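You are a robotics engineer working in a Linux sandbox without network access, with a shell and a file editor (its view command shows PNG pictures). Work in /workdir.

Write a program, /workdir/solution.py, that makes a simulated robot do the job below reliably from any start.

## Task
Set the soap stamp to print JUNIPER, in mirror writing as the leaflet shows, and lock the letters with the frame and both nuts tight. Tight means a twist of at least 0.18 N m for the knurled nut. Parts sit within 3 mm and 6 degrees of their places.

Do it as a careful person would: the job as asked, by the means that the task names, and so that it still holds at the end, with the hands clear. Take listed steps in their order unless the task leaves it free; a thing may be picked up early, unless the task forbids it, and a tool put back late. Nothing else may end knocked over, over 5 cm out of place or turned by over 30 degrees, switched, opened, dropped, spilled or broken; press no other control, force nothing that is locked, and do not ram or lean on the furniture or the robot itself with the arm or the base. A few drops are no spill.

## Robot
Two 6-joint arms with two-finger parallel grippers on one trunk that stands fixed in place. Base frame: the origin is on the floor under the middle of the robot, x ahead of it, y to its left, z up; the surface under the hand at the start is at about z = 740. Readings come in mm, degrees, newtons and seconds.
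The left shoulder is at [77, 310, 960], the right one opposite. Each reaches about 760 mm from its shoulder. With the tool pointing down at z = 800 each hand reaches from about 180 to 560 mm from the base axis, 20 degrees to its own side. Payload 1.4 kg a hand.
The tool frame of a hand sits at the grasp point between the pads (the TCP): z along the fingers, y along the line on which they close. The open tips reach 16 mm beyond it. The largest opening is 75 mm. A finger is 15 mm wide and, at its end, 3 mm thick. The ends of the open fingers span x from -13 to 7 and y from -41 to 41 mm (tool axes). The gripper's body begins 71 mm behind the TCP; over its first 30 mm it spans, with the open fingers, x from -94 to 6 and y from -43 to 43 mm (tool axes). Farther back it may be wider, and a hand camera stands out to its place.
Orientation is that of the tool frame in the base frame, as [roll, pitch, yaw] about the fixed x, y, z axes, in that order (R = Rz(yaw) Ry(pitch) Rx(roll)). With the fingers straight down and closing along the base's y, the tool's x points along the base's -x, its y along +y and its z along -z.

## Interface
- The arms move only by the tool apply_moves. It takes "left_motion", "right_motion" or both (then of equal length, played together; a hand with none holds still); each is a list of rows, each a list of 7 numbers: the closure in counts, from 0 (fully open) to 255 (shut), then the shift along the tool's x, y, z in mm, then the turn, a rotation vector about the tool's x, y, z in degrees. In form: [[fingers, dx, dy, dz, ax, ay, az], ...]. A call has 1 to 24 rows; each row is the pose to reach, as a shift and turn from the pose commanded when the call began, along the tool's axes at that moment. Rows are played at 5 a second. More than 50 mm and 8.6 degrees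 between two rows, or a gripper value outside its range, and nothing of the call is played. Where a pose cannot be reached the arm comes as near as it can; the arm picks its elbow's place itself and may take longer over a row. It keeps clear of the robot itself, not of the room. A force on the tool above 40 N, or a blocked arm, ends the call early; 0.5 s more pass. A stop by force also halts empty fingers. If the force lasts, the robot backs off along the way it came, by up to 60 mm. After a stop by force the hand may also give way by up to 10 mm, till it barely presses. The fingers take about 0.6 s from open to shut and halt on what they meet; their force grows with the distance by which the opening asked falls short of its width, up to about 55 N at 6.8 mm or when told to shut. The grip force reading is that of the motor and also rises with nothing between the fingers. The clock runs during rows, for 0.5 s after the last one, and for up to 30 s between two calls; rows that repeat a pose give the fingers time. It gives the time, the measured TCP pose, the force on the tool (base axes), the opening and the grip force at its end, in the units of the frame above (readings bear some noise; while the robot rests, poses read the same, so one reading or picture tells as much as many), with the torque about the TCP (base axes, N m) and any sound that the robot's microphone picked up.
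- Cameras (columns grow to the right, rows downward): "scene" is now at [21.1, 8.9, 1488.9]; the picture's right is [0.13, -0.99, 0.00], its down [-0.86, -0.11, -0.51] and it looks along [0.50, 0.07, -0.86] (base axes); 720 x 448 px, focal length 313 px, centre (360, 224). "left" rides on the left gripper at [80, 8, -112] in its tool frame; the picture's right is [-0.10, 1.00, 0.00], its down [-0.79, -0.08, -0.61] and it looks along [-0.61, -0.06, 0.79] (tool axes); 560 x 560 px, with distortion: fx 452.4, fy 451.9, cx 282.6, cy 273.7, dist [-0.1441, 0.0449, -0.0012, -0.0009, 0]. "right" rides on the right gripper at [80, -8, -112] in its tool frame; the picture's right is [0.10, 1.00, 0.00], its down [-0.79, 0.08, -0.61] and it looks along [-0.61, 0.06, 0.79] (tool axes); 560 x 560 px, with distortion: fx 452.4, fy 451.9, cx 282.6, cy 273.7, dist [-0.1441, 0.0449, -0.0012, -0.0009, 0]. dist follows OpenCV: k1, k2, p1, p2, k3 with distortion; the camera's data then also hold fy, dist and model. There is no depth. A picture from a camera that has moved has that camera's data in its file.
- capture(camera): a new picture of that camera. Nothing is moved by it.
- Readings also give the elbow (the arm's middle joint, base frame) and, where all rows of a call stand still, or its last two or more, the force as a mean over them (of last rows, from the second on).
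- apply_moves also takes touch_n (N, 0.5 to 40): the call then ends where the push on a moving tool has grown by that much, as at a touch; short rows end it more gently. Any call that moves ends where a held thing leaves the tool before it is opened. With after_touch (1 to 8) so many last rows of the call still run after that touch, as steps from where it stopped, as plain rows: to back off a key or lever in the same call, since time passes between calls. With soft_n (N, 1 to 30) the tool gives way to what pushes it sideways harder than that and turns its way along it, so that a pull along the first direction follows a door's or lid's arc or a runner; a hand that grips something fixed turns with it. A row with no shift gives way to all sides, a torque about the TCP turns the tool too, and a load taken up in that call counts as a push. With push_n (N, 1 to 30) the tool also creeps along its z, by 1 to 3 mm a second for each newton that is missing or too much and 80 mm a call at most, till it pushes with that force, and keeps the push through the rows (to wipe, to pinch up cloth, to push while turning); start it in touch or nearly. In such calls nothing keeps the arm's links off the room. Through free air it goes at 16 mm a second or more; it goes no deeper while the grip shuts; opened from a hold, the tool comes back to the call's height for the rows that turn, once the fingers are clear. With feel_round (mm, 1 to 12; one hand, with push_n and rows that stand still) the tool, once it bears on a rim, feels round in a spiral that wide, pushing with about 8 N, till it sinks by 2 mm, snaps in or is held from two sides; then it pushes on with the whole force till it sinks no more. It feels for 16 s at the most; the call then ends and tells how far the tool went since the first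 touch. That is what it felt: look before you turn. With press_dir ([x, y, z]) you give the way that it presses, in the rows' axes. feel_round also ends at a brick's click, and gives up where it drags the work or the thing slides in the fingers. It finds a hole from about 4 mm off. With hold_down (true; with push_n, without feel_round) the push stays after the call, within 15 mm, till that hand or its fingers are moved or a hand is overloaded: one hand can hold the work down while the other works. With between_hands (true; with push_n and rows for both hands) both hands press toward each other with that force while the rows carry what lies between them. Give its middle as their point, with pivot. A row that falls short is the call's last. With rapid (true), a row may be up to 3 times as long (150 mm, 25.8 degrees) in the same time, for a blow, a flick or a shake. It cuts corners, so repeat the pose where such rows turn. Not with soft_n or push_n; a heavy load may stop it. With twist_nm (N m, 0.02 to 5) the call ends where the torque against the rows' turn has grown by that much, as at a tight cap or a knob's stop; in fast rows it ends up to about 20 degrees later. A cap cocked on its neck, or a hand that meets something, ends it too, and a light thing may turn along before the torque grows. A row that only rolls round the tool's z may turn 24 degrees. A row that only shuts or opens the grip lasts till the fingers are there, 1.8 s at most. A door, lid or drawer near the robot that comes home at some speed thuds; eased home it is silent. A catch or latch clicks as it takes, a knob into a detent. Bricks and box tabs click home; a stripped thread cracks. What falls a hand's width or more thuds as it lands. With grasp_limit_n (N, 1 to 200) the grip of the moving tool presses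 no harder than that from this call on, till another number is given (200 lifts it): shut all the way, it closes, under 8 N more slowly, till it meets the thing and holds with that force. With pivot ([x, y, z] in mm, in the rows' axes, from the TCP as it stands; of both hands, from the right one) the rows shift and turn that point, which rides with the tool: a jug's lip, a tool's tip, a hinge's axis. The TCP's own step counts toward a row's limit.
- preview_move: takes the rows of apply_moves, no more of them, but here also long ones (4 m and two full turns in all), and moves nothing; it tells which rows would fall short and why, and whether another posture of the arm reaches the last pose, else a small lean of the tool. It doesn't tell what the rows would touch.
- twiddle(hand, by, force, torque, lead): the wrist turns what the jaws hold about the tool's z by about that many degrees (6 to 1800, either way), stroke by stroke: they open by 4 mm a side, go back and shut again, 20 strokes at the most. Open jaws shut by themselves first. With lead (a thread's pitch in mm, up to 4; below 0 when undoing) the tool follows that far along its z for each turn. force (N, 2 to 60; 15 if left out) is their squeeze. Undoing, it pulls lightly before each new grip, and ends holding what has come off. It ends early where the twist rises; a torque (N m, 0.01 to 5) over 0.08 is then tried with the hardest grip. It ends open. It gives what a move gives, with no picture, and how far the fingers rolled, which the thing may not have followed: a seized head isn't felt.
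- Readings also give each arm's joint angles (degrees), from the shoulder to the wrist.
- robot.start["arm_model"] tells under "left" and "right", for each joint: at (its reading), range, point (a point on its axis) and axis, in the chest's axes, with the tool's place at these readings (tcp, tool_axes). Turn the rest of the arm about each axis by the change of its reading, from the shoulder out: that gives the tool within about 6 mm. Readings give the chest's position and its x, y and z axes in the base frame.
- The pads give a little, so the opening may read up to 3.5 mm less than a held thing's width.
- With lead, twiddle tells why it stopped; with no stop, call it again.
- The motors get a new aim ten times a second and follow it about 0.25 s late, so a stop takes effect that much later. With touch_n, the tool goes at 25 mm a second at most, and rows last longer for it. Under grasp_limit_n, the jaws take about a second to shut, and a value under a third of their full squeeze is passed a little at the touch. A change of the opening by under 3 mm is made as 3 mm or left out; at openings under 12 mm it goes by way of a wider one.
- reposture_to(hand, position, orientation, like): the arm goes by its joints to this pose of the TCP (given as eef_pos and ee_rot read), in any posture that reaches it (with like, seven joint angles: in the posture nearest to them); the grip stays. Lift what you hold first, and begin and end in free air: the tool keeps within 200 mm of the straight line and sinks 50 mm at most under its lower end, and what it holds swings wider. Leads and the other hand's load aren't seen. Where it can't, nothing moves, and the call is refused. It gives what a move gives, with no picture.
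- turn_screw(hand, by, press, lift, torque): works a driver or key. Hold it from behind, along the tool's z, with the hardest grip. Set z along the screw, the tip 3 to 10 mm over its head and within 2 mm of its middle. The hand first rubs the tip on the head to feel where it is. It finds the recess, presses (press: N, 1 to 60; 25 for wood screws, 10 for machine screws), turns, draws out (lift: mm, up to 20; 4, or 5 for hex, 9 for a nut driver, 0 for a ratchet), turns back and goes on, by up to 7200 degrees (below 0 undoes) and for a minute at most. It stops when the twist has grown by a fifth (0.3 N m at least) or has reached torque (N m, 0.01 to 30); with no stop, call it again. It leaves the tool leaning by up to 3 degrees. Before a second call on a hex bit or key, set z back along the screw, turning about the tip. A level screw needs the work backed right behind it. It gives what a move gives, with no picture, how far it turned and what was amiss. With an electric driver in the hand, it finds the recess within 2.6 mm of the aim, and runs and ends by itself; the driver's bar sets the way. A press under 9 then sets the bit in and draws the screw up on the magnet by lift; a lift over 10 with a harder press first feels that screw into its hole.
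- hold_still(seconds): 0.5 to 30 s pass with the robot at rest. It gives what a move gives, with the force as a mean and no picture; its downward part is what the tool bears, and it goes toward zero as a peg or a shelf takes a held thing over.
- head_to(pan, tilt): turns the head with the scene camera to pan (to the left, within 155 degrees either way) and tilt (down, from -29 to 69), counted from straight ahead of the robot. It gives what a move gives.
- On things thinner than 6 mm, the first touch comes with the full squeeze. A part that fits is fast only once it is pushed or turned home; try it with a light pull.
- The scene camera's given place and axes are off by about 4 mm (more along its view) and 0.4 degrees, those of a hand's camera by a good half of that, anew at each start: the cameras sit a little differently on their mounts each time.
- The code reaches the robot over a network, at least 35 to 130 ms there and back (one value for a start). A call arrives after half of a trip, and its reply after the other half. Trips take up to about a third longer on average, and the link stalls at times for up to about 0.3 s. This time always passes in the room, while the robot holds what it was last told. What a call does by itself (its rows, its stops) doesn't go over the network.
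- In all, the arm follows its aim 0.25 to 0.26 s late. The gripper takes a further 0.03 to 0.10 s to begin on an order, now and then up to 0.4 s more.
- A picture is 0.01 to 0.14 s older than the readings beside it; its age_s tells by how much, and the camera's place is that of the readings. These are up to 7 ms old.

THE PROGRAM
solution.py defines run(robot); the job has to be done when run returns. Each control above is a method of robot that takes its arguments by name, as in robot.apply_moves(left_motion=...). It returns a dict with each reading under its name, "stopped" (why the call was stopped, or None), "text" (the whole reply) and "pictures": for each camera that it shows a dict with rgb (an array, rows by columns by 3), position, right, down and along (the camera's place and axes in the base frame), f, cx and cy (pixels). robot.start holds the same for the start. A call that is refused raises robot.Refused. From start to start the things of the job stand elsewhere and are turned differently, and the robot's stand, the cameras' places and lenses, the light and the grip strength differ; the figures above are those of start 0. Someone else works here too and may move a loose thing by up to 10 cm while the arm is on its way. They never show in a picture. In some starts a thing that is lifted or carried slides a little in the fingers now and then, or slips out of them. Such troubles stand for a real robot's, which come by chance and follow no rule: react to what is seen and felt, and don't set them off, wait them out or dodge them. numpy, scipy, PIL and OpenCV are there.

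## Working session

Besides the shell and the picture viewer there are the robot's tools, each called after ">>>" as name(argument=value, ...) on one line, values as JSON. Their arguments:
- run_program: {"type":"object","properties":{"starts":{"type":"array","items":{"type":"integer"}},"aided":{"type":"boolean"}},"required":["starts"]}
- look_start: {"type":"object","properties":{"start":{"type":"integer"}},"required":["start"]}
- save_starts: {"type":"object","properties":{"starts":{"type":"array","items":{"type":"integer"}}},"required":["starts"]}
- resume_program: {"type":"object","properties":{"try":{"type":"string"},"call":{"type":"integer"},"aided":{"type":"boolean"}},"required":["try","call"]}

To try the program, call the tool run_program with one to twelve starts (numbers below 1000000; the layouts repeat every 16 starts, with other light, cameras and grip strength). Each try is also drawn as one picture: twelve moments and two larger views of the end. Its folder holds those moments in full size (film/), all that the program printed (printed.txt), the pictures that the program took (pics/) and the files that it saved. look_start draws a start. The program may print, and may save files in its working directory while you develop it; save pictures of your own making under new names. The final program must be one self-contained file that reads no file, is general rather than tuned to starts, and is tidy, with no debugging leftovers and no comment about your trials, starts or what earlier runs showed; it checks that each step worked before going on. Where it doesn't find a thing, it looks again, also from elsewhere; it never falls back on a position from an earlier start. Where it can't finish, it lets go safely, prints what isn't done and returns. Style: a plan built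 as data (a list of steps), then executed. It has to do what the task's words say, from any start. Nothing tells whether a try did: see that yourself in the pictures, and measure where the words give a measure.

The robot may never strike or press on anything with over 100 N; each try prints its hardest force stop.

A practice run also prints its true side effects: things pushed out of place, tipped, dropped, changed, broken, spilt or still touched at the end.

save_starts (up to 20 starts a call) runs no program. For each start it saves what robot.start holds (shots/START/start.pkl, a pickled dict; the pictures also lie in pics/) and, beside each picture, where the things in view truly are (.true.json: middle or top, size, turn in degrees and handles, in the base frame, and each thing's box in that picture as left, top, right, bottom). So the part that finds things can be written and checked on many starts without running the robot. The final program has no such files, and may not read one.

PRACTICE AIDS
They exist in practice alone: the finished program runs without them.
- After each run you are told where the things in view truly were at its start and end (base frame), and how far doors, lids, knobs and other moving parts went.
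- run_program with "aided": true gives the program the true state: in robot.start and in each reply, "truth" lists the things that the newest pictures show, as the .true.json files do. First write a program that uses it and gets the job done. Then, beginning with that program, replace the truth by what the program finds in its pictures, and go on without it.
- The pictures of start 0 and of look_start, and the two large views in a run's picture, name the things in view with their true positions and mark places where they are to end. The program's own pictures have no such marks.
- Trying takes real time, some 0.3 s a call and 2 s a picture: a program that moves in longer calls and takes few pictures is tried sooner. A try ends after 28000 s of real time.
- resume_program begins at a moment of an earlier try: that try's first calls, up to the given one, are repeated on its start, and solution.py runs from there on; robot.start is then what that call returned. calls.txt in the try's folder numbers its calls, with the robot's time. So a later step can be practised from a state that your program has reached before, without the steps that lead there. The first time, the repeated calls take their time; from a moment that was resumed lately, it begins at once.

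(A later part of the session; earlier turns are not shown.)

```bash
cd /workdir; cat src/40_calibration.py src/50_world.py
```

```text
# ------------------------------------------------------------------------------------------------- calibration

def fingertips(width):
    """The outline of both fingers as the hand camera sees it, in the tool's frame."""
    shape = Shape(1.5, 10)
    for s in (-1, 1):
        for a, b in itertools.pairwise(FINGER_OUTLINE):
            shape.line(*[(x, s * (width / 2 + y), z) for x, y, z in (a, b)])
    return shape


class Calibration:
    """A Kalman filter over the errors of both arms and all cameras, and the places of the board and the holder."""

    JOINTS, BASE, LEAN, SAG, STRETCH, MOUNT, PLAY = (slice(*ends) for ends in
                                                     itertools.pairwise([0, 6, 9, 11, 12, 14, 20, 26]))
    ARM_SPREAD = np.array([1.4, 1.4, 1.4, 1.7, 1.4, 2.2, 5, 5, 4, .4, .4, .1, 1, 1,
                           1.5, 1.5, 3, .2, .2, .2, .06, .05, .05, .08, .06, .06])
    PARTS = {'left': np.arange(26), 'right': np.arange(26, 52), 'scene': np.arange(52, 58),
             BOARD: np.arange(58, 61), HOLDER: np.arange(61, 64)}

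    def __init__(self):
        self.mean = np.zeros(64)
        self.prior = np.diag(np.square(np.r_[self.ARM_SPREAD, self.ARM_SPREAD, 3, 3, 6, .3, .3, .3, 3, 3, .5, 3, 3, 1]))
        self.spread = self.prior.copy()
        for side in SIDES:
            self.mean[self.PARTS[side][self.LEAN][1]] = -.4

    def arm_pose(self, side, q, errors=None):
        """Where the tool truly is at these joint readings."""
        e = self.mean[self.PARTS[side]] if errors is None else errors
        q = q + e[self.JOINTS] + e[self.PLAY]
        q[3] += (.9 + e[self.SAG][0]) * math.sin(math.radians(q[1] + q[2] + q[3]))
        base = about(shoulder(side), twist(np.r_[e[self.BASE], e[self.LEAN], 0]))
        return base @ tool_pose(side, q, e[self.STRETCH])

    def rough_angles(self, side, T):
        e = self.mean[self.PARTS[side]]
        base = about(shoulder(side), twist(np.r_[e[self.BASE], e[self.LEAN], 0]))
        return joint_angles(side, inv(base) @ T) - e[self.JOINTS]

    def angles(self, side, T):
        """The joint readings at which the tool truly is at T."""
        q = self.rough_angles(side, T)
        for _ in range(3):
            q = q + joint_angles(side, T) - joint_angles(side, self.arm_pose(side, q))
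        return q

    def mount(self, side, errors):
        return CAMERA_MOUNT[side] @ twist(errors[self.MOUNT])

    def camera_pose(self, camera, stated, errors=None):
        e = self.mean[self.PARTS[camera]] if errors is None else errors
        if camera == 'scene':
            return stated @ twist(e)
        return self.arm_pose(camera, stated, e) @ self.mount(camera, e)

    def landmark(self, shape, values=None):
        x, y, yaw = self.mean[self.PARTS[shape]] if values is None else values
        return shift(x, y, TABLE_Z) @ turn('z', yaw)

    def set_landmark(self, shape, T):
        self.mean[self.PARTS[shape]] = T[0, 3], T[1, 3], math.degrees(math.atan2(T[1, 0], T[0, 0]))
        self.loosen(shape, 10, 5)

    def loosen(self, shape, mm, degrees):
        index = self.PARTS[shape]
        self.spread[index, index] += np.square([mm, mm, degrees])

    def doubt(self, share):
        """Gives back a share of the first uncertainty, so that an early misfit can be outweighed."""
        self.spread += share * self.prior

    def travelled(self, side, angles):
        """The play in a joint is known only near the angle at which it was last seen."""
        index, kept = self.PARTS[side][self.PLAY], np.ones(len(self.mean))
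        kept[index] = np.exp(-abs(angles) / 15 - .1)
        self.mean *= kept
        self.spread *= np.outer(kept, kept)
        self.spread[index, index] += (1 - kept[index] ** 2) * self.ARM_SPREAD[self.PLAY] ** 2

    def accept(self, index, mean, spread):
        before = self.spread[np.ix_(index, index)]
        gain = self.spread[:, index] @ inv(before)
        self.mean = self.mean + gain @ (mean - self.mean[index])
        self.spread = self.spread - gain @ (before - spread) @ gain.T

    def see_fingers(self, view, side, width):
        index, shape = self.PARTS[side], fingertips(width)

        def place(x):
            return inv(self.mount(side, x))

        seen = place(self.mean[index])
        depths = np.outer(np.arange(-8, 9, 1), unit(act(seen, shape.middle)))
        hint = search(view, view.free, shape, pose(place=depths) @ seen, 8)[0]
        x, spread = fit(view, view.free, shape, place, self.mean[index], self.spread[np.ix_(index, index)],
                        [2, 1.5, 1, 1], hint)
        match = judge(view, view.free, shape, view.pose @ place(x))
        if match.edges > .55:
            self.accept(index, x, spread)
        return match

    def see_landmark(self, view, free, camera, stated, shape):
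        """Corrects the estimate by the board's or the holder's edges, if they are where they can be."""
        index = np.r_[self.PARTS[camera], self.PARTS[shape]]
        mean, spread = self.mean[index], self.spread[np.ix_(index, index)]

        def place(x):
            return inv(self.camera_pose(camera, stated, x[:-3])) @ self.landmark(shape, x[-3:])

        seen = place(mean)
        match = judge(view, free, shape, view.pose @ seen)
        if match.shown < .06:
            return match
        wide = 2 * spread + np.diag(np.r_[np.zeros(len(mean) - 3), 1, 1, .1])
        draws = np.random.default_rng(0).multivariate_normal(mean, wide, 60, check_valid='ignore')
        guesses = np.array([seen] + [place(x) for x in draws])
        anchor = shape.edges[sample(free, view.pixels(act(seen, shape.edges[:, :3]))) > 0, :3].mean(0)
        ray, strays = unit(act(seen, anchor)), act(guesses, anchor) - act(seen, anchor)
        strays -= np.outer(strays @ ray, ray)
        reach = min(45, 2 + norm(strays, axis=1).max())
        results = []
        for hint in search(view, free, shape, pose(place=-strays) @ guesses, reach, 1 + int(reach / 8), anchor):
            x, _ = fit(view, free, shape, place, mean, wide, [6, 6, 4, 4, 3, 2, 1.5], hint)
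            x, known = fit(view, free, shape, place, mean, spread, [1.9, 1.5, 1.2, 1], place(x))
            results.append((judge(view, free, shape, view.pose @ place(x)), x, known))
        match, x, known = max(results, key=lambda result: result[0].score)
        if match.edges > (.6 if shape is BOARD else .45) and match.score > 40:
            self.accept(index, x, known)
            view.pose = self.camera_pose(camera, stated)
        return match
# ------------------------------------------------------------------------------------------------------- world

def sphere(step):
    """Rotations that turn each of many directions of a part upward."""
    return np.array([turn('y', tilt) @ turn('z', spin) for tilt in np.arange(0, 181, step)
                     for spin in np.linspace(0, 180, max(1, round(180 / step * math.sin(math.radians(tilt)))), False)])


GRAZE = 2.0  # the board counts as that much lower, since a fingertip may graze it
HEADINGS = turn('z', np.arange(0, 360, 12))
RESTING = {LETTER: np.r_[pairs(HEADINGS[:15], [np.eye(4), DOWN]), pairs(HEADINGS, [turn('y', 90), turn('x', 101)])],
           NUT: np.r_[turn('y', [0, 180]), HEADINGS @ turn('y', 90)]}
ANY_WAY = {LETTER: pairs(HEADINGS, np.r_[sphere(22.5), pairs(turn('y', [16, 28]), HEADINGS[:15])]), NUT: inv(np.r_[sphere(15), sphere(15) @ turn('z', 180)])}


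@dataclass(eq=False)
class Thing:
    """A letter block, a nut or the frame, as last seen."""
    shape: Shape
    pose: np.ndarray
    score: float = 0
    evidence: np.ndarray = field(default_factory=lambda: np.zeros((len(ALPHABET), 2)))
    base: Shape = BOARD

    @property
    def centre(self):
        return act(self.pose, self.shape.middle)

    def moved_to(self, T):
        """Takes the new pose, of its look-alikes the one that is nearest to the old."""
        twins = T @ turn('z', np.arange(0, 360, 2 if self.shape is NUT else 180))
        self.pose = twins[np.argmax((twins[:, :3, :3] * self.pose[:3, :3]).sum((1, 2)))]


def convincing(shape, match):
    colours = match.colours
    if shape is LETTER:
        return match.edges > .42 and colours['brass'] > .2 and match.score > 90 * match.shown
    if shape is NUT:
        return match.edges > .35 and colours['grey'] > .4 and match.score > 70 * match.shown
    return match.edges > .45 and colours['blue'] > .6


class World:
    """What is known of the table, and the means to find things in a picture."""

    def __init__(self):
        self.calibration = Calibration()
        self.things = []

    @property
    def board(self):
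        return self.calibration.landmark(BOARD)

    @property
    def holder(self):
        return self.calibration.landmark(HOLDER)

    def all(self, shape):
        return [thing for thing in self.things if thing.shape is shape]

    @contextlib.contextmanager
    def riding_along(self):
        """Keeps the things in their places relative to the board or the holder while those are placed anew."""
        before = {shape: inv(self.calibration.landmark(shape)) for shape in (BOARD, HOLDER)}
        yield
        for thing in self.things:
            thing.pose = self.calibration.landmark(thing.base) @ before[thing.base] @ thing.pose

    def forget(self, thing):
        self.things = [other for other in self.things if other is not thing]

    def loose(self, shape):
        return [thing for thing in self.all(shape) if thing.base is BOARD]

    def block(self, char):
        """The likeliest block with this letter, and a block that needs a closer look to be sure of that, if any."""
        blocks, column = self.all(LETTER), ALPHABET.index(char)
        scores = np.array([thing.evidence.max(1) - np.median(thing.evidence.max(1)) for thing in blocks]
                          + [np.zeros(len(ALPHABET))] * (len(ALPHABET) - len(blocks)))

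        def assigned():
            rows, columns = linear_sum_assignment(scores, maximize=True)
            return rows[columns == column][0], scores[rows, columns].sum()

        row, total = assigned()
        if row >= len(blocks):
            return None
        thing, scores[row, column] = blocks[row], -100
        rival, second = assigned()
        facing = thing.evidence[column] @ (1, -1)
        if facing < 0:
            thing.pose, thing.evidence = thing.pose @ turn('z', 180), thing.evidence[:, ::-1]
        if abs(facing) < .25:
            return thing, thing
        if total - second < .5:
            return thing, min([thing] + blocks[rival:rival + 1], key=lambda block: block.evidence.max())
        return thing, None

    def in_work_area(self, points):
        local = act(inv(self.board), points)
        return (abs(local[..., 0]) < 330) & (local[..., 1] > -112) & (local[..., 1] < 162)

    def levels_under(self, point):
        """The heights of the surfaces on which a thing about here can rest."""
        def over(T, half, margin):
            return (abs(act(inv(T), point)[:2]) < np.add(half, margin)).all()

        levels = [0.] * (not over(self.board, BOARD_HALF, 0)) + [BOARD_TOP] * int(over(self.board, BOARD_HALF, 6))
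        return TABLE_Z + np.array(levels + [POCKET_FLOOR, HOLDER_TOP] * int(over(self.holder, (85, 28), 4)))

    def clearance(self, points, ignored=None, enough=12):
        """For each cloud in a stack of point clouds, its distance from everything but the ignored thing."""
        gaps = np.minimum(points[..., 2] - TABLE_Z, enough)
        solids = [(ROBOT, np.eye(4)), (LEAFLET, self.board @ LEAFLET_ON_BOARD), (SIDELINES, self.board),
                  (BOARD, self.board @ shift(z=-GRAZE)), (HOLDER, self.holder)]
        for shape, T in solids + [(thing.shape, thing.pose) for thing in self.things if thing is not ignored]:
            corners = act(T, shape.corners())
            near = points[..., 2] < corners[:, 2].max() + enough
            near[near] = ((points[near] > corners.min(0) - enough) & (points[near] < corners.max(0) + enough)).all(-1)
            if near.any():
                gaps[near] = np.minimum(gaps[near], shape.distance(act(inv(T), points[near])))
        return gaps.min(-1)

    def unhidden(self, view, things):
        free = view.free
        for thing in things:
            free = view.covered(free, act(thing.pose, thing.shape.corners()))
        return free

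    def find_large(self, view, shape, colour, level):
        """The board, the holder or the frame, by a patch of its colour."""
        patch = view.colours[colour] * view.free - view.colours['brass'] > .4
        count, labels, stats, centres = cv2.connectedComponentsWithStats(patch.astype(np.uint8), connectivity=4)
        spot = shape.paints[colour][:, :3].mean(0)
        least = {BOARD: 15000, HOLDER: 150, FRAME: 1000}[shape]
        matches = []
        for label in range(1, count):
            place = view.on_level(centres[label], level + spot[2])
            area = stats[label, cv2.CC_STAT_AREA] * (norm(place - origin(view.pose)) / view.focal) ** 2
            if least < area < 20 * least and norm(place[:2]) < 900 and (shape is BOARD or self.in_work_area(place)):
                guesses = shift(*place) @ turn('z', np.arange(-180, 180 if shape is HOLDER else 0, 3)) @ shift(*-spot)
                for seen in search(view, view.free, shape, inv(view.pose) @ guesses, 35, 2):
                    T = self.lowered(view, shape, view.pose @ seen, level)
                    matches.append(refine(view, view.free, shape, T, [10, 10, 1, .1, .1, 5]))
        return max((m for m in matches if m.edges > .3 and m.colours[colour] > .5), key=lambda m: m.score, default=None)

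    def find_frame(self, view):
        if not self.all(FRAME):
            match = self.find_large(view, FRAME, 'blue', TABLE_Z + RAIL_TOP)
            if match and match.shown > .7:
                self.things.append(Thing(FRAME, match.pose))

    @staticmethod
    def lowered(view, shape, T, level):
        """The pose T, slid along the line of sight till the part's underside is at that level."""
        centre = act(T, shape.middle)
        height = centre[2] - act(T, shape.corners())[:, 2].min()
        return shift(*view.on_level(view.project(centre), level + height) - centre) @ T

    def fits(self, view, free, shape, centre, reach, attitudes, spreads):
        """Refined poses from the few most promising of these attitudes."""
        guesses, starts = shift(*centre) @ attitudes @ shift(*-shape.middle), []
        for T in view.pose @ search(view, free, shape, inv(view.pose) @ guesses, reach, 30):
            if len(starts) < 4 and not any(alike(shape, T, other, 4, 15) for other in starts):
                starts.append(T)
        return [refine(view, free, shape, self.lowered(view, shape, T, level), spreads)
                for T in starts for level in self.levels_under(act(T, shape.middle))]

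    def sight(self, view, free, shape, centre, reach):
        """The likeliest pose of a small part that is seen about where `centre` is."""
        def best(matches):
            leaders = sorted(matches, key=lambda m: -m.score)[:3]
            for match in leaders if shape is LETTER else []:
                match.score += 25 * read_letter(view, free, match.pose).max()
            return max(leaders, key=lambda m: m.score)

        flat = best(self.fits(view, free, shape, centre, reach, RESTING[shape], [5, 5, .6, .4, .4, 8]))
        from_edge = (abs(act(inv(self.board) @ flat.pose, shape.middle)[:2]) - BOARD_HALF).max()
        if flat.score < 40 or flat.edges > .7 and abs(from_edge) > 15:
            return flat
        leaning = best(self.fits(view, free, shape, centre, reach, ANY_WAY[shape], [5, 5, 3, 8, 8, 10]))
        return leaning if leaning.score > flat.score + 12 else flat

    def interest(self, view, shape):
        """A map of the picture that is high where such a part may be."""
        if shape is LETTER:
            return view.colours['brass']
        off_board = view.covered(np.ones_like(view.free), act(self.board, BOARD.corners()[1:8:2]), 1)
        grey = view.colours['grey']
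        edges = np.hypot(*view.grain) - np.hypot(*(blur(image, 10) for image in view.grain))
        return grey * np.maximum(1 - off_board, 2 * np.maximum(edges, 0))

    def detect(self, view, shape, known):
        """All parts of that shape in the picture, other than the known things."""
        found = []
        free = view.covered(self.unhidden(view, known), act(self.holder, HOLDER.corners()) * (shape is NUT))
        corners = act(self.board, grid([-330, 330], [-112, 162], [0, 12]))
        left = self.interest(view, shape) * (1 - view.covered(np.ones_like(free), corners))
        for _ in range(12 if shape is LETTER else 5):
            scale = view.focal / (view.pose[2, 3] - TABLE_Z)
            heat = blur(left * cv2.erode(free, np.ones((5, 5), np.uint8)), 6 * scale)
            pixel = np.array(cv2.minMaxLoc(heat)[3], float)
            if heat.max() < (.3 if shape is LETTER else .25):
                break
            centre = view.on_level(pixel, TABLE_Z + 16)
            match = self.sight(view, free, shape, centre, 9 if shape is LETTER else 14)
            centre = act(match.pose, shape.middle)
            if convincing(shape, match) and self.in_work_area(centre):
                found.append(match)
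                free = view.covered(free, act(match.pose, shape.corners()))
            left = cv2.circle(left, tuple(pixel.astype(int)), round(11 * scale), 0, -1)
        return found

    def revisit(self, view, thing):
        """Places a thing anew if the picture shows its place well, or forgets it if it is gone; True if it was seen."""
        shape, free = thing.shape, self.unhidden(view, [other for other in self.things if other is not thing])
        far = norm(thing.centre - origin(view.pose))
        if far > 450 or judge(view, free, shape, thing.pose).shown < (.4 if shape is FRAME else .7):
            return False
        if shape is FRAME:
            match = sight_frame(view, free, thing.pose)
        else:
            match = refine(view, free, shape, thing.pose, [3, 3, .3, .3, .3, 5])
            if match.edges < .68 or match.score < .8 * thing.score or not thing.score:
                match = max(match, self.sight(view, free, shape, thing.centre, 10), key=lambda m: m.score)
        if not convincing(shape, match):
            self.forget(thing)
            return False
        if alike(shape, match.pose, thing.pose, 10, 15) or match.score > .75 * thing.score:
            thing.moved_to(match.pose)
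            thing.score = match.score
            if shape is LETTER:
                thing.evidence = thing.evidence + read_letter(view, free, thing.pose)
            return True
        thing.score *= .75
        return False

    def notice(self, view, held=None):
        """Brings all loose things in the picture up to date; gives those that were seen."""
        seen = [thing for thing in list(self.things)
                if thing.base is BOARD and thing is not held and self.revisit(view, thing)]
        self.find_frame(view)
        for shape in (LETTER, NUT):
            for match in self.detect(view, shape, self.things):
                thing = Thing(shape, match.pose, match.score)
                if match.shown > .8 and all(norm(thing.centre - other.centre) > 11 for other in self.all(shape)):
                    if shape is LETTER:
                        thing.evidence = read_letter(view, view.free, thing.pose)
                    self.things.append(thing)
        return seen


def alike(shape, A, B, mm, degrees):
    """Whether two poses of a part look the same to within these bounds."""
    agree = (A[:3, :3] * B[:3, :3]).sum(0)
    return (norm(act(A, shape.middle) - act(B, shape.middle)) < mm
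            and min(agree[2], 1 if shape is NUT else abs(agree[0])) > math.cos(math.radians(degrees)))


def squared(shape, T, direction):
    """The pose T, turned about the part's middle till its nearest face lies square to the direction."""
    normal = direction @ T[:3, :3]
    face = normal * ((1, 1, 0) if shape is NUT and abs(normal[2]) < .7 else abs(normal) == abs(normal).max())
    return about(act(T, shape.middle), swing(T[:3, :3] @ face, direction)) @ T


def clamped(shape, held):
    """The pose in the tool's frame that a part takes when the pads centre it and square it up."""
    return shift(y=-act(held, shape.middle)[1]) @ squared(shape, held, (0, 1, 0))


def sight_frame(view, free, T):
    """The best match of the frame near the pose T: lying as it did, or else at any height and slant."""
    def best(guesses, spreads):
        starts = view.pose @ search(view, free, FRAME, inv(view.pose) @ guesses, 12, 3)
        return max((refine(view, free, FRAME, start, spreads) for start in starts), key=lambda match: match.score)

    headings = T @ turn('z', np.arange(-6, 7, 1.5))
    same = best(headings, [5, 5, 4, .5, .5, 4])
    if same.edges > .7:
        return same
    slants = pairs(pairs(shift(z=np.arange(-15, 16, 5)), turn('y', np.arange(-9, 10, 4.5))), turn('x', [-20, 0, 20]))
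    other = best(pairs(headings[::2], slants), [5, 5, 5, 10, 4, 4])
    return other if other.score > 1.1 * same.score else same


def sight_in_hand(view, shape, tool, held):
    """The best match of a held part, which may have slid and turned between the pads."""
    def fitted(T):
        return refine(view, view.free, shape, tool @ clamped(shape, inv(tool) @ T), [1.2, .4, 1.2, .6, 4, .6], tool)

    slips = about(PINCH, turn('y', np.arange(-40, 41, 2.5))) @ held
    others = [fitted(view.pose @ seen) for seen in search(view, view.free, shape, inv(view.pose) @ tool @ slips, 7, 3)]
    same, other = fitted(tool @ held), max(others, key=lambda match: match.score)
    return other if other.score > 1.08 * same.score else same


def hide_gripper(view, tool, width):
    for side in (-1, 1):
        for lower, upper in itertools.pairwise(finger_sections(width, side)):
            view.free = view.covered(view.free, act(tool, lower + upper), 3)
    view.free = view.covered(view.free, act(tool, grid([-94, 6], [-width / 2 - 34, width / 2 + 34], [-57, -80])), 3)
    view.free[round(view.project(act(tool, (6, 0, -70)))[1]):] = 0
```

```bash
cd /workdir; cat src/60_motion.py src/70_planning.py
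```

```text
# ------------------------------------------------------------------------------------------------------ motion

class Setback(Exception):
    """A step went wrong in a way that a fresh look and another attempt may mend."""


USUAL_LAG = np.array([.25, .88, .38, .45, .45, .42])
BACKLASH = np.array([.15, .05, .02, .07, .055, .03])
DROOP = np.array([0, .18, .03, 0, 0, 0])
STIFFNESS = np.radians([80, 80, 80, 10, 10, 10])
PARKED = np.array([-35., 5, 100, 70, 90, -20])
FULL_WIDTH, FULL_GRIP = 75.0, 200
WEIGHT = {LETTER: .4, NUT: .4, FRAME: .8}


class Arm:
    """One soft arm. Friction and weight keep each joint off its aim, so every aim is set ahead by what they take.

    `q` holds the links' angles, `load` the held thing and `held` its pose in the tool's frame.
    """

    def __init__(self, robot, side, calibration):
        self.robot, self.side, self.calibration = robot, side, calibration
        self.motors, self.slack, self.closure = PARKED, np.zeros(6), 0.0
        self.load = self.held = self.aim = None
        self.read(robot.start)

    @property
    def q(self):
        return self.motors - self.slack * BACKLASH

    @property
    def tool(self):
        return self.calibration.arm_pose(self.side, self.q)

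    def angles(self, T):
        return self.calibration.angles(self.side, T)

    def read(self, reply):
        rotation = Rotation.from_euler('xyz', reply[f'{self.side}_ee_rot'], degrees=True).as_matrix()
        motors = joint_angles(self.side, pose(rotation, reply[f'{self.side}_eef_pos']))
        if np.isnan(motors).any():
            motors = np.delete(reply[f'{self.side}_joint angles'], 2)
        self.calibration.travelled(self.side, motors - self.motors)
        self.slack = np.clip(self.slack + (motors - self.motors) / BACKLASH, -1, 1)
        self.motors, self.width, self.moment = motors, reply[f'{self.side}_width'], reply[f'{self.side}_moment']
        self.update_load()

    def update_load(self):
        if self.load:
            self.load.pose = self.tool @ self.held

    def reposture(self, q):
        """Goes to these angles by the joints; after that the aim is known exactly."""
        T = tool_pose(self.side, q)
        orientation = Rotation.from_matrix(T[:3, :3]).as_euler('xyz', degrees=True)
        self.read(self.robot.reposture_to(hand=self.side, position=origin(T).tolist(), orientation=orientation.tolist(),
                                          like=np.insert(q, 2, 0).tolist()))
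        self.aim = q

    def send(self, moves, **options):
        """One call with these shifts and turns; gives why it ended early, which leaves the aim unknown."""
        rows = [[self.closure] + list(map(float, move)) for move in moves]
        reply = self.robot.apply_moves(**{f'{self.side}_motion': rows}, **options)
        self.read(reply)
        stop = reply['stopped'] or next((key for key in reply if 'out of reach' in key), None)
        if stop or 'push_n' in options:
            self.aim = None
        return stop

    def play(self, aims, **options):
        """Plays joint aims, one a row, with more rows between those that lie too far apart."""
        if np.isnan(aims).any():
            raise Setback('the way is out of reach')
        if self.aim is None:
            self.reposture(self.motors)
        path, pace = [self.aim], 2 if options.get('rapid') else 1
        for aim in aims:
            step = untwist(inv(tool_pose(self.side, path[-1])) @ tool_pose(self.side, aim))
            count = 1 + int(max(norm(step[:3]) / 42, norm(step[3:]) / 8.3, abs(aim - path[-1]).max() / 11) / pace)
            path += list(np.linspace(path[-1], aim, count + 1)[1:])
        for first in range(1, len(path), 24):
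            part, back = path[first:first + 24], inv(tool_pose(self.side, self.aim))
            stop = self.send([untwist(back @ tool_pose(self.side, aim)) for aim in part], **options)
            if stop:
                raise Setback(f'the {self.side} arm stopped: {stop}')
            self.aim = part[-1]

    def effort(self, force=(0, 0, 0), torque=(0, 0, 0)):
        """How far the aims must lie beyond the joints to bear the load and exert this force (N) and torque (N m)."""
        force = np.add(force, (0, 0, WEIGHT[self.load.shape] if self.load else 0))
        pinch = act(tool_pose(self.side, self.q), PINCH)
        return np.degrees(np.r_[force / 1000, np.radians(torque)] @ jacobian(self.side, self.q, pinch)) / STIFFNESS - DROOP

    def follow(self, path, force=(0, 0, 0), **options):
        """Moves through joint angles, one set a row, pressing with `force` on the way."""
        steps, leads = np.diff([self.q] + list(path), axis=0), [self.slack]
        for step in steps:
            leads.append(np.clip(leads[-1] + step / .05, -1, 1))
        self.play(path + np.array(leads[1:]) * (USUAL_LAG + BACKLASH) + self.effort(force), **options)
        self.slack = np.where(abs(steps).sum(0) > abs(steps.sum(0)) + .2, leads[-1], self.slack)
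        self.update_load()

    def press(self, force=(0, 0, 0), torque=(0, 0, 0), rows=3):
        """Bears on what the tool touches; with no arguments it relaxes."""
        aim = self.motors + self.effort(force, torque)
        self.play(np.linspace(self.motors if self.aim is None else self.aim, aim, rows + 1)[1:])

    def line(self, poses, step):
        """Joint angles along straight lines from pose to pose, `step` mm apart."""
        path = []
        for start, end in itertools.pairwise(poses):
            change = untwist(inv(start) @ end)
            count = 1 + int(max(norm(change[:3]), norm(change[3:])) / step)
            path += [self.angles(start @ twist(change * k / count)) for k in range(1, count + 1)]
        return path

    def glide(self, goal, step=2.5, force=(0, 0, 0)):
        self.follow(self.line([self.tool, goal], step), force)

    def carry(self, goal, step=2.5, force=(0, 0, 0)):
        """Takes the held thing straight to a pose."""
        self.glide(goal @ inv(self.held), step, force)

    def shove(self, goal, forces):
        """Glides to a pose against friction, with each of these forces in turn till it gets there."""
        way = unit(origin(goal - self.tool) * (1, 1, 0))
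        for force in forces:
            self.glide(goal, 1.5, force * way)
            if origin(goal - self.tool) @ way < 1:
                break

    def set_fingers(self, width, grip=FULL_GRIP):
        closure = float(np.clip(255 * (1 - width / FULL_WIDTH), 0, 255))
        if closure != self.closure:
            self.closure = closure
            self.send([np.zeros(6)], grasp_limit_n=grip)
# ---------------------------------------------------------------------------------------------------- planning

def strain(q):
    """What a posture costs: nothing in mid range, more near the joints' limits and infinity beyond them."""
    margin = np.minimum(q - JOINT_LOW, JOINT_HIGH - q)
    cost = 4 * (np.maximum(0, 1 - margin / (12, 12, 30, 12, 12, 12)) ** 2).sum(-1)
    return np.where((margin > 3).all(-1), cost, np.inf)


class Grasps:
    """The ways to hold a part: each pinch point and closing direction (rows) at each tilt of the tool (columns).

    A part that is set down askew by up to `slack` degrees about the closing direction falls into place.
    """

    STEP = 7.5

    def __init__(self, shape, families):
        rows = [(point, facing @ turn('z', flip), width, slack) for points, facing, width, slack in families
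                for point in points for flip in (0, 180)]
        tilts = turn('y', np.arange(0, 360, self.STEP)) @ DOWN @ shift(*-PINCH)
        self.tools = np.array([shift(*point) @ facing @ tilts for point, facing, _, _ in rows])
        self.widths, self.slack = np.array([row[2:] for row in rows]).T
        pad = grid(np.arange(-28.5, 6, 1.5), [0], np.arange(-9, 16, 1.5))
        pad = pad[pad[:, 0] > np.interp(pad[:, 2], [FINGER[1][0], FINGER[0][0]], [FINGER[1][1], FINGER[0][1]])]
        self.costs = np.zeros(self.tools.shape[:2])
        for row, (tools, width) in enumerate(zip(self.tools, self.widths)):
            area = (shape.distance(act(tools, pad + (0, width / 2 - .5, 0))) < 0).sum(1) * 1.5 ** 2
            fouls = shape.distance(act(tools, pad + (0, width / 2 + 2.7, 0))).min(1) < 2.6
            self.costs[row] = np.where(fouls | (area < 24), np.inf, (50 / (area + 1)) ** 2)


GRASPS = {LETTER: Grasps(LETTER, [(grid([-7.5, -5.5, -3.5, 0, 3.5, 5.5, 7.5], [0], [14.5, 17]), np.eye(4), 18, 15),
                                  (grid([-7.5, -3.5, 3.5, 7.5], [0], [20]), np.eye(4), 18, 15),
                                  (grid([0], [-5, 0, 5], [9, 16]), turn('z', 90), 12, 23)]),
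          NUT: Grasps(NUT, [(grid([0], [0], [9.5, 12, 15, 18]), np.eye(4), 2 * NUT_RADIUS, 15),
                            (grid([0], [0], [NUT_HEIGHT / 2]), turn('x', 90), NUT_HEIGHT, 15)]),
          FRAME: Grasps(FRAME, [(grid([-20, 0, 20], [0], [6, 8]), np.eye(4), 36, 0)])}
FINGER_ROOM, MOVE_COST = 12, 4


@dataclass
class Move:
    """One pick: the tool's pose in the part's frame, and the part's next pose unless it goes straight to its place."""
    side: str
    grasp: np.ndarray
    width: float
    stopover: np.ndarray = None


def twins(shape, T):
    """The poses that serve as well as T."""
    return T @ turn('z', np.arange(0, 360, {LETTER: 360, FRAME: 180, NUT: 15}[shape]))


class Planner:
    """Chooses grasps, places to regrasp, points of view and ways through the air.

    `whim` is how much chance may add to the cost of a grasp, so that one that has failed is not tried for ever.
    """

    def __init__(self, world):
        self.world, self.calibration = world, world.calibration
        self.chance, self.whim = np.random.default_rng(0), 0.0

    def free_spots(self, thing):
        """The roomiest spot on each third of the board."""
        spots = []
        for third in np.split(np.linspace(-165, 165, 33), 3):
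            places = act(self.world.board, grid(third, np.linspace(-36, 36, 7), [BOARD_TOP]))
            gaps = [other.shape.distance(act(inv(other.pose), places + (0, 0, 8))) for other in self.world.things
                    if other is not thing]
            gaps.append(FRAME.distance(act(shift(0, -31, -BOARD_TOP) @ inv(self.world.board), places)) + 5)
            spots.append(places[np.argmax(np.minimum(np.min(gaps, 0), 55) - .03 * norm(places - places.mean(0), axis=1))])
        return np.array(spots)

    def stopovers(self, thing):
        """Groups of like poses in which the part can be set down to take it anew."""
        shape, headings = thing.shape, turn('z', np.arange(0, 360, 30))
        lying = headings @ turn('y', 90)
        if shape is LETTER:
            ways = np.r_[headings, lying, lying @ turn('z', 180), pairs(headings, turn('x', [-101, 101]))]
            groups = ways[tilt_of(ways) < (95 if 30 < tilt_of(thing.pose) < 95 else tilt_of(thing.pose) + 10), None]
        else:
            groups = [headings] + [T @ turn('z', [0, 180]) for T in lying]
        return [np.array([shift(*spot - (*act(T, shape.middle)[:2], act(T, shape.corners())[:, 2].min())) @ T
                          for T in group]) for spot in self.free_spots(thing) for group in groups]

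    def posture_costs(self, shape, poses):
        """The cost of each grasp (last two axes) with each arm at each pose of the part, obstacles aside."""
        grasps = GRASPS[shape]
        steepness = -np.einsum('nk,rck->nrc', poses[:, 2, :3], grasps.tools[..., :3, 2])
        n, row, column = np.nonzero((steepness > .62) & np.isfinite(grasps.costs))
        tools = poses[n] @ grasps.tools[row, column]
        costs = np.full((len(poses), 2) + grasps.costs.shape, np.inf, np.float32)
        for k, side in enumerate(SIDES):
            costs[n, k, row, column] = (strain(self.calibration.rough_angles(side, tools)) + grasps.costs[row, column]
                                        + 1 - steepness[n, row, column] + 4 * tools[:, 2, 1] ** 2)
        return costs

    def crowding(self, thing, tools, width, least=1.2):
        """What it costs that the hand comes near other things at these poses."""
        gaps = self.world.clearance(act(tools, hand_points(width, width + FINGER_ROOM)), thing)
        return np.where(gaps > least, 7 / np.maximum(gaps, 1) ** 2, np.inf)

    def grasp_costs(self, thing, poses):
        grasps, costs = GRASPS[thing.shape], self.posture_costs(thing.shape, poses)
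        for width in set(grasps.widths):
            n, row, column = np.nonzero(np.isfinite(costs).any(1) & (grasps.widths == width)[:, None])
            costs[n, :, row, column] += self.crowding(thing, poses[n] @ grasps.tools[row, column], width)[:, None]
        return costs

    def first_move(self, thing, goals=None):
        """The first move of the cheapest chain of picks that brings the part to one of the goal poses, if it has any."""
        grasps, starts = GRASPS[thing.shape], twins(thing.shape, thing.pose)
        first = self.grasp_costs(thing, starts)
        first += self.whim * self.chance.random(first.shape[:2] + (1,) + first.shape[3:])
        last = np.zeros(first.shape[1:]) if goals is None else self.grasp_costs(thing, goals).min(0)
        if thing.shape is LETTER and goals is not None:
            last[:, grasps.widths < 18] = np.inf

        def move(onward):
            n, arm, row, column = np.unravel_index(np.argmin(first + onward), first.shape)
            grasp = inv(thing.pose) @ starts[n] @ grasps.tools[row, column]
            return Move(list(SIDES)[arm], grasp, grasps.widths[row]), (arm, row, column)

        direct = (first + last).min()
        if np.isinf(first.min() + last.min()) or (thing.shape is FRAME and np.isinf(direct)):
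            raise Setback('no grasp is within reach')
        if thing.shape is FRAME or direct <= first.min() + last.min() + MOVE_COST:
            return move(last)[0]

        groups = self.stopovers(thing)
        poses, bounds = np.concatenate(groups), np.cumsum([0] + [len(group) for group in groups])
        costs = self.posture_costs(thing.shape, poses)
        checked = np.zeros((len(poses), len(grasps.widths)), bool)
        slips = range(-3, 4)
        fines = [np.where(abs(k) * Grasps.STEP <= grasps.slack, (k * Grasps.STEP / grasps.slack) ** 2, np.inf)[:, None]
                 for k in slips]
        while True:
            held = np.minimum.reduceat(costs, bounds[:-1])
            onward, totals = [last], []
            for _ in range(3):
                totals.append(held + (held + onward[-1]).min((1, 2, 3), keepdims=True) + MOVE_COST)
                best = totals[-1].min(0)
                onward.append(np.min([last] + [np.roll(best, -k, -1) + fine for k, fine in zip(slips, fines)], 0))
            if np.isinf((first + onward[-1]).min()):
                raise Setback('no chain of grasps leads to its place')
            result, (arm, row, column) = move(onward[-1])
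            used = []
            while onward.pop()[arm, row, column] < last[arm, row, column]:
                columns = (column + np.array(slips)) % grasps.costs.shape[1]
                options = totals.pop()[:, arm, row, columns] + [fine[row, 0] for fine in fines]
                group, slip = np.unravel_index(options.argmin(), options.shape)
                members = costs[bounds[group]:bounds[group + 1]]
                n = bounds[group] + members[:, arm, row, columns[slip]].argmin()
                if not used:
                    result.stopover = poses[n]
                used.append((n, row))
                n, arm, row, column = np.unravel_index((members + onward[-1]).argmin(), members.shape)
                used.append((bounds[group] + n, row))
            if all(checked[use] for use in used):
                return result
            for n, row in used:
                if not checked[n, row]:
                    columns = np.isfinite(costs[n, :, row]).any(0)
                    fine = self.crowding(thing, poses[n] @ grasps.tools[row, columns], grasps.widths[row])
                    costs[n, :, row][:, columns] += fine
                    checked[n, row] = True

    def placing_costs(self, arm, poses):
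        """What it costs to bring the held thing to each of these poses, as it now sits in the fingers."""
        tools = poses @ inv(arm.held)
        costs = strain(self.calibration.rough_angles(arm.side, tools))
        usable = np.isfinite(costs)
        costs[usable] += self.crowding(arm.load, tools[usable], round(arm.width), .2)
        return costs

    def resting_pose(self, arm, wanted):
        """The pose most like the wanted one in which the held thing can be let go."""
        shape = arm.load.shape
        rests = np.concatenate(self.stopovers(arm.load))
        tilts = np.arange(-20, 21, 5)
        poses = pairs(rests, inv(arm.held) @ about(act(arm.held, shape.middle), turn('y', tilts)) @ arm.held)
        poses = shift(z=TABLE_Z + BOARD_TOP - act(poses, shape.corners())[..., 2].min(1)) @ poses
        costs = (np.tile((tilts / 12) ** 2, len(rests)) + 10 * norm((poses - wanted)[:, :3, :3], axis=(1, 2))
                 + norm(origin(poses - wanted), axis=1) / 50)
        for some in np.array_split(np.argsort(costs), 12):
            totals = costs[some] + self.placing_costs(arm, poses[some])
            if np.isfinite(totals.min()):
                return poses[some[totals.argmin()]]
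        raise Setback('there is no place to set it down')

    def nearer_holder(self):
        """The holder's pose, as little as can be toward the robot, in which the whole row is within easy reach."""
        world, grasps, options = self.world, GRASPS[LETTER], []
        beside_row = ((act(grasps.tools, (6, 0, 16))[..., 0] < 4) & (grasps.tools[..., 0, 0] > .5)
                      & (grasps.widths == 18)[:, None])
        for way, yaw in grid(np.linspace(0, 45, 6), [0, -3, 3]):
            T = shift(-way) @ world.holder @ turn('z', yaw)
            rim = act(T, HOLDER.edges[:, :3])
            if not options or all(thing.shape.distance(act(inv(thing.pose), rim)).min() > 5 for thing in world.things):
                costs = self.posture_costs(LETTER, T @ shift([-37, 37], 0, POCKET_FLOOR))[..., beside_row]
                options.append((min(20, costs.min((1, 2)).max()) + way / 50 + bool(options), T))
        return min(options, key=lambda option: option[0])[1]

    def costs_around(self, point, width, thing=None):
        """Tool poses that pinch something round at this point, by tilt and clockwise heading, and their cost by arm."""
        tools = (shift(*point) @ turn('z', np.arange(360, -360, -Grasps.STEP))
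                 @ turn('y', np.arange(-6, 7) * Grasps.STEP)[:, None] @ DOWN @ shift(*-PINCH))
        costs = self.crowding(thing, tools, width, 2) + 1 + tools[..., 2, 2]
        return tools, {side: costs + strain(self.calibration.rough_angles(side, tools)) for side in SIDES}

    def stud_grasp(self, point):
        """An arm and the tool's pose to take a stud at this point."""
        tools, costs = self.costs_around(point, 12)
        side = min(SIDES, key=lambda side: costs[side].min())
        if np.isinf(costs[side].min()):
            raise Setback('the holder is out of reach')
        return side, tools.reshape(-1, 4, 4)[costs[side].argmin()]

    def stroke(self, nut):
        """An arm, and the tool's poses relative to the nut's foot, for the longest clockwise turn of a nut."""
        seat = np.r_[origin(nut.pose)[:2], TABLE_Z + FRAME_SEAT + FRAME_THICKNESS]
        tools, costs = self.costs_around(seat + (0, 0, 16.5), 2 * NUT_RADIUS, nut)
        options = []
        for side in SIDES:
            for grasps, usable in zip(shift(*-seat) @ tools, costs[side] < 4):
                for first, last in np.flatnonzero(np.diff(np.r_[0, usable, 0])).reshape(-1, 2):
                    first += max(0, last - first - 25) // 2
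                    options.append((min(last - first, 25) + tilt_of(grasps[0]) / 4, side, grasps[first:last][:25]))
        if not options:
            raise Setback('the nut is out of reach')
        return max(options, key=lambda option: option[0])[1:]

    def way(self, arm, goal):
        """Joint angles of a low but clear way to the goal angles, if need be by way of a posture high up."""
        with contextlib.suppress(Setback):
            return self.direct_way(arm, arm.q, goal)
        high = np.r_[(arm.q[0] + goal[0]) / 2, PARKED[1:5], (arm.q[5] + goal[5]) / 2]
        return self.direct_way(arm, arm.q, high) + self.direct_way(arm, high, goal)

    def direct_way(self, arm, start, goal):
        points, load = hand_points(round(arm.width)), arm.load
        if load:
            points = np.vstack([points, act(arm.held, load.shape.edges[:, :3])])
        ends = [self.calibration.arm_pose(arm.side, q) for q in (start, goal)]
        for level in TABLE_Z + np.array([65, 80, 100, 130, 170, 220]):
            raised = [shift(z=max(0, level - T[2, 3])) @ T for T in ends]
            a, b = (arm.angles(T) for T in raised)
            if np.isnan([a, b]).any():
                continue
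            count = 3 + int(max(norm(origin(raised[0] - raised[1])) / 10, abs(a - b).max() / 2.3))
            swung = np.array([tool_pose(arm.side, q) for q in np.linspace(a, b, count)])
            detour = np.linspace(origin(swung[0]), origin(swung[-1]), count) - origin(swung)
            for straightened in [(1, 1, 1), (0, 0, 1), (0, 0, 0)]:
                path = joint_angles(arm.side, pose(place=detour * straightened) @ swung)
                if ((path > np.minimum(JOINT_LOW, start) - 1) & (path < np.maximum(JOINT_HIGH, start) + 1)).all():
                    tools = np.array([self.calibration.arm_pose(arm.side, q) for q in path])
                    gaps = self.world.clearance(act(tools, points), load)
                    if gaps.min() > (9 if level < TABLE_Z + 100 else min(9, gaps[0] - 1, gaps[-1] - 1)):
                        return (arm.line([ends[0], raised[0]], 12) + list(path[::-3][::-1])
                                + arm.line([raised[1], ends[1]], 10))
        raise Setback('there is no clear way')

    def viewpoints(self, side, targets, distance):
        """Reachable tool poses from which the hand camera sees one of the targets above its fingers."""
        attitudes = pairs(pairs(turn('z', np.arange(0, 360, 22.5)), turn('x', [-20, 0, 20])),
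                          turn('y', [-25, -10, 5, 20, 35]) @ DOWN)
        spot = origin(CAMERA_MOUNT[side]) + distance * unit(np.array([-.38, 0, 1]))
        tools = pairs(pose(place=targets), attitudes) @ shift(*-spot)
        q = self.calibration.rough_angles(side, tools)
        keep = strain(q) < 1.5
        keep[keep] = self.world.clearance(act(tools[keep], hand_points(FULL_WIDTH)[::5]), enough=22) > 20
        return tools[keep], q[keep]
```

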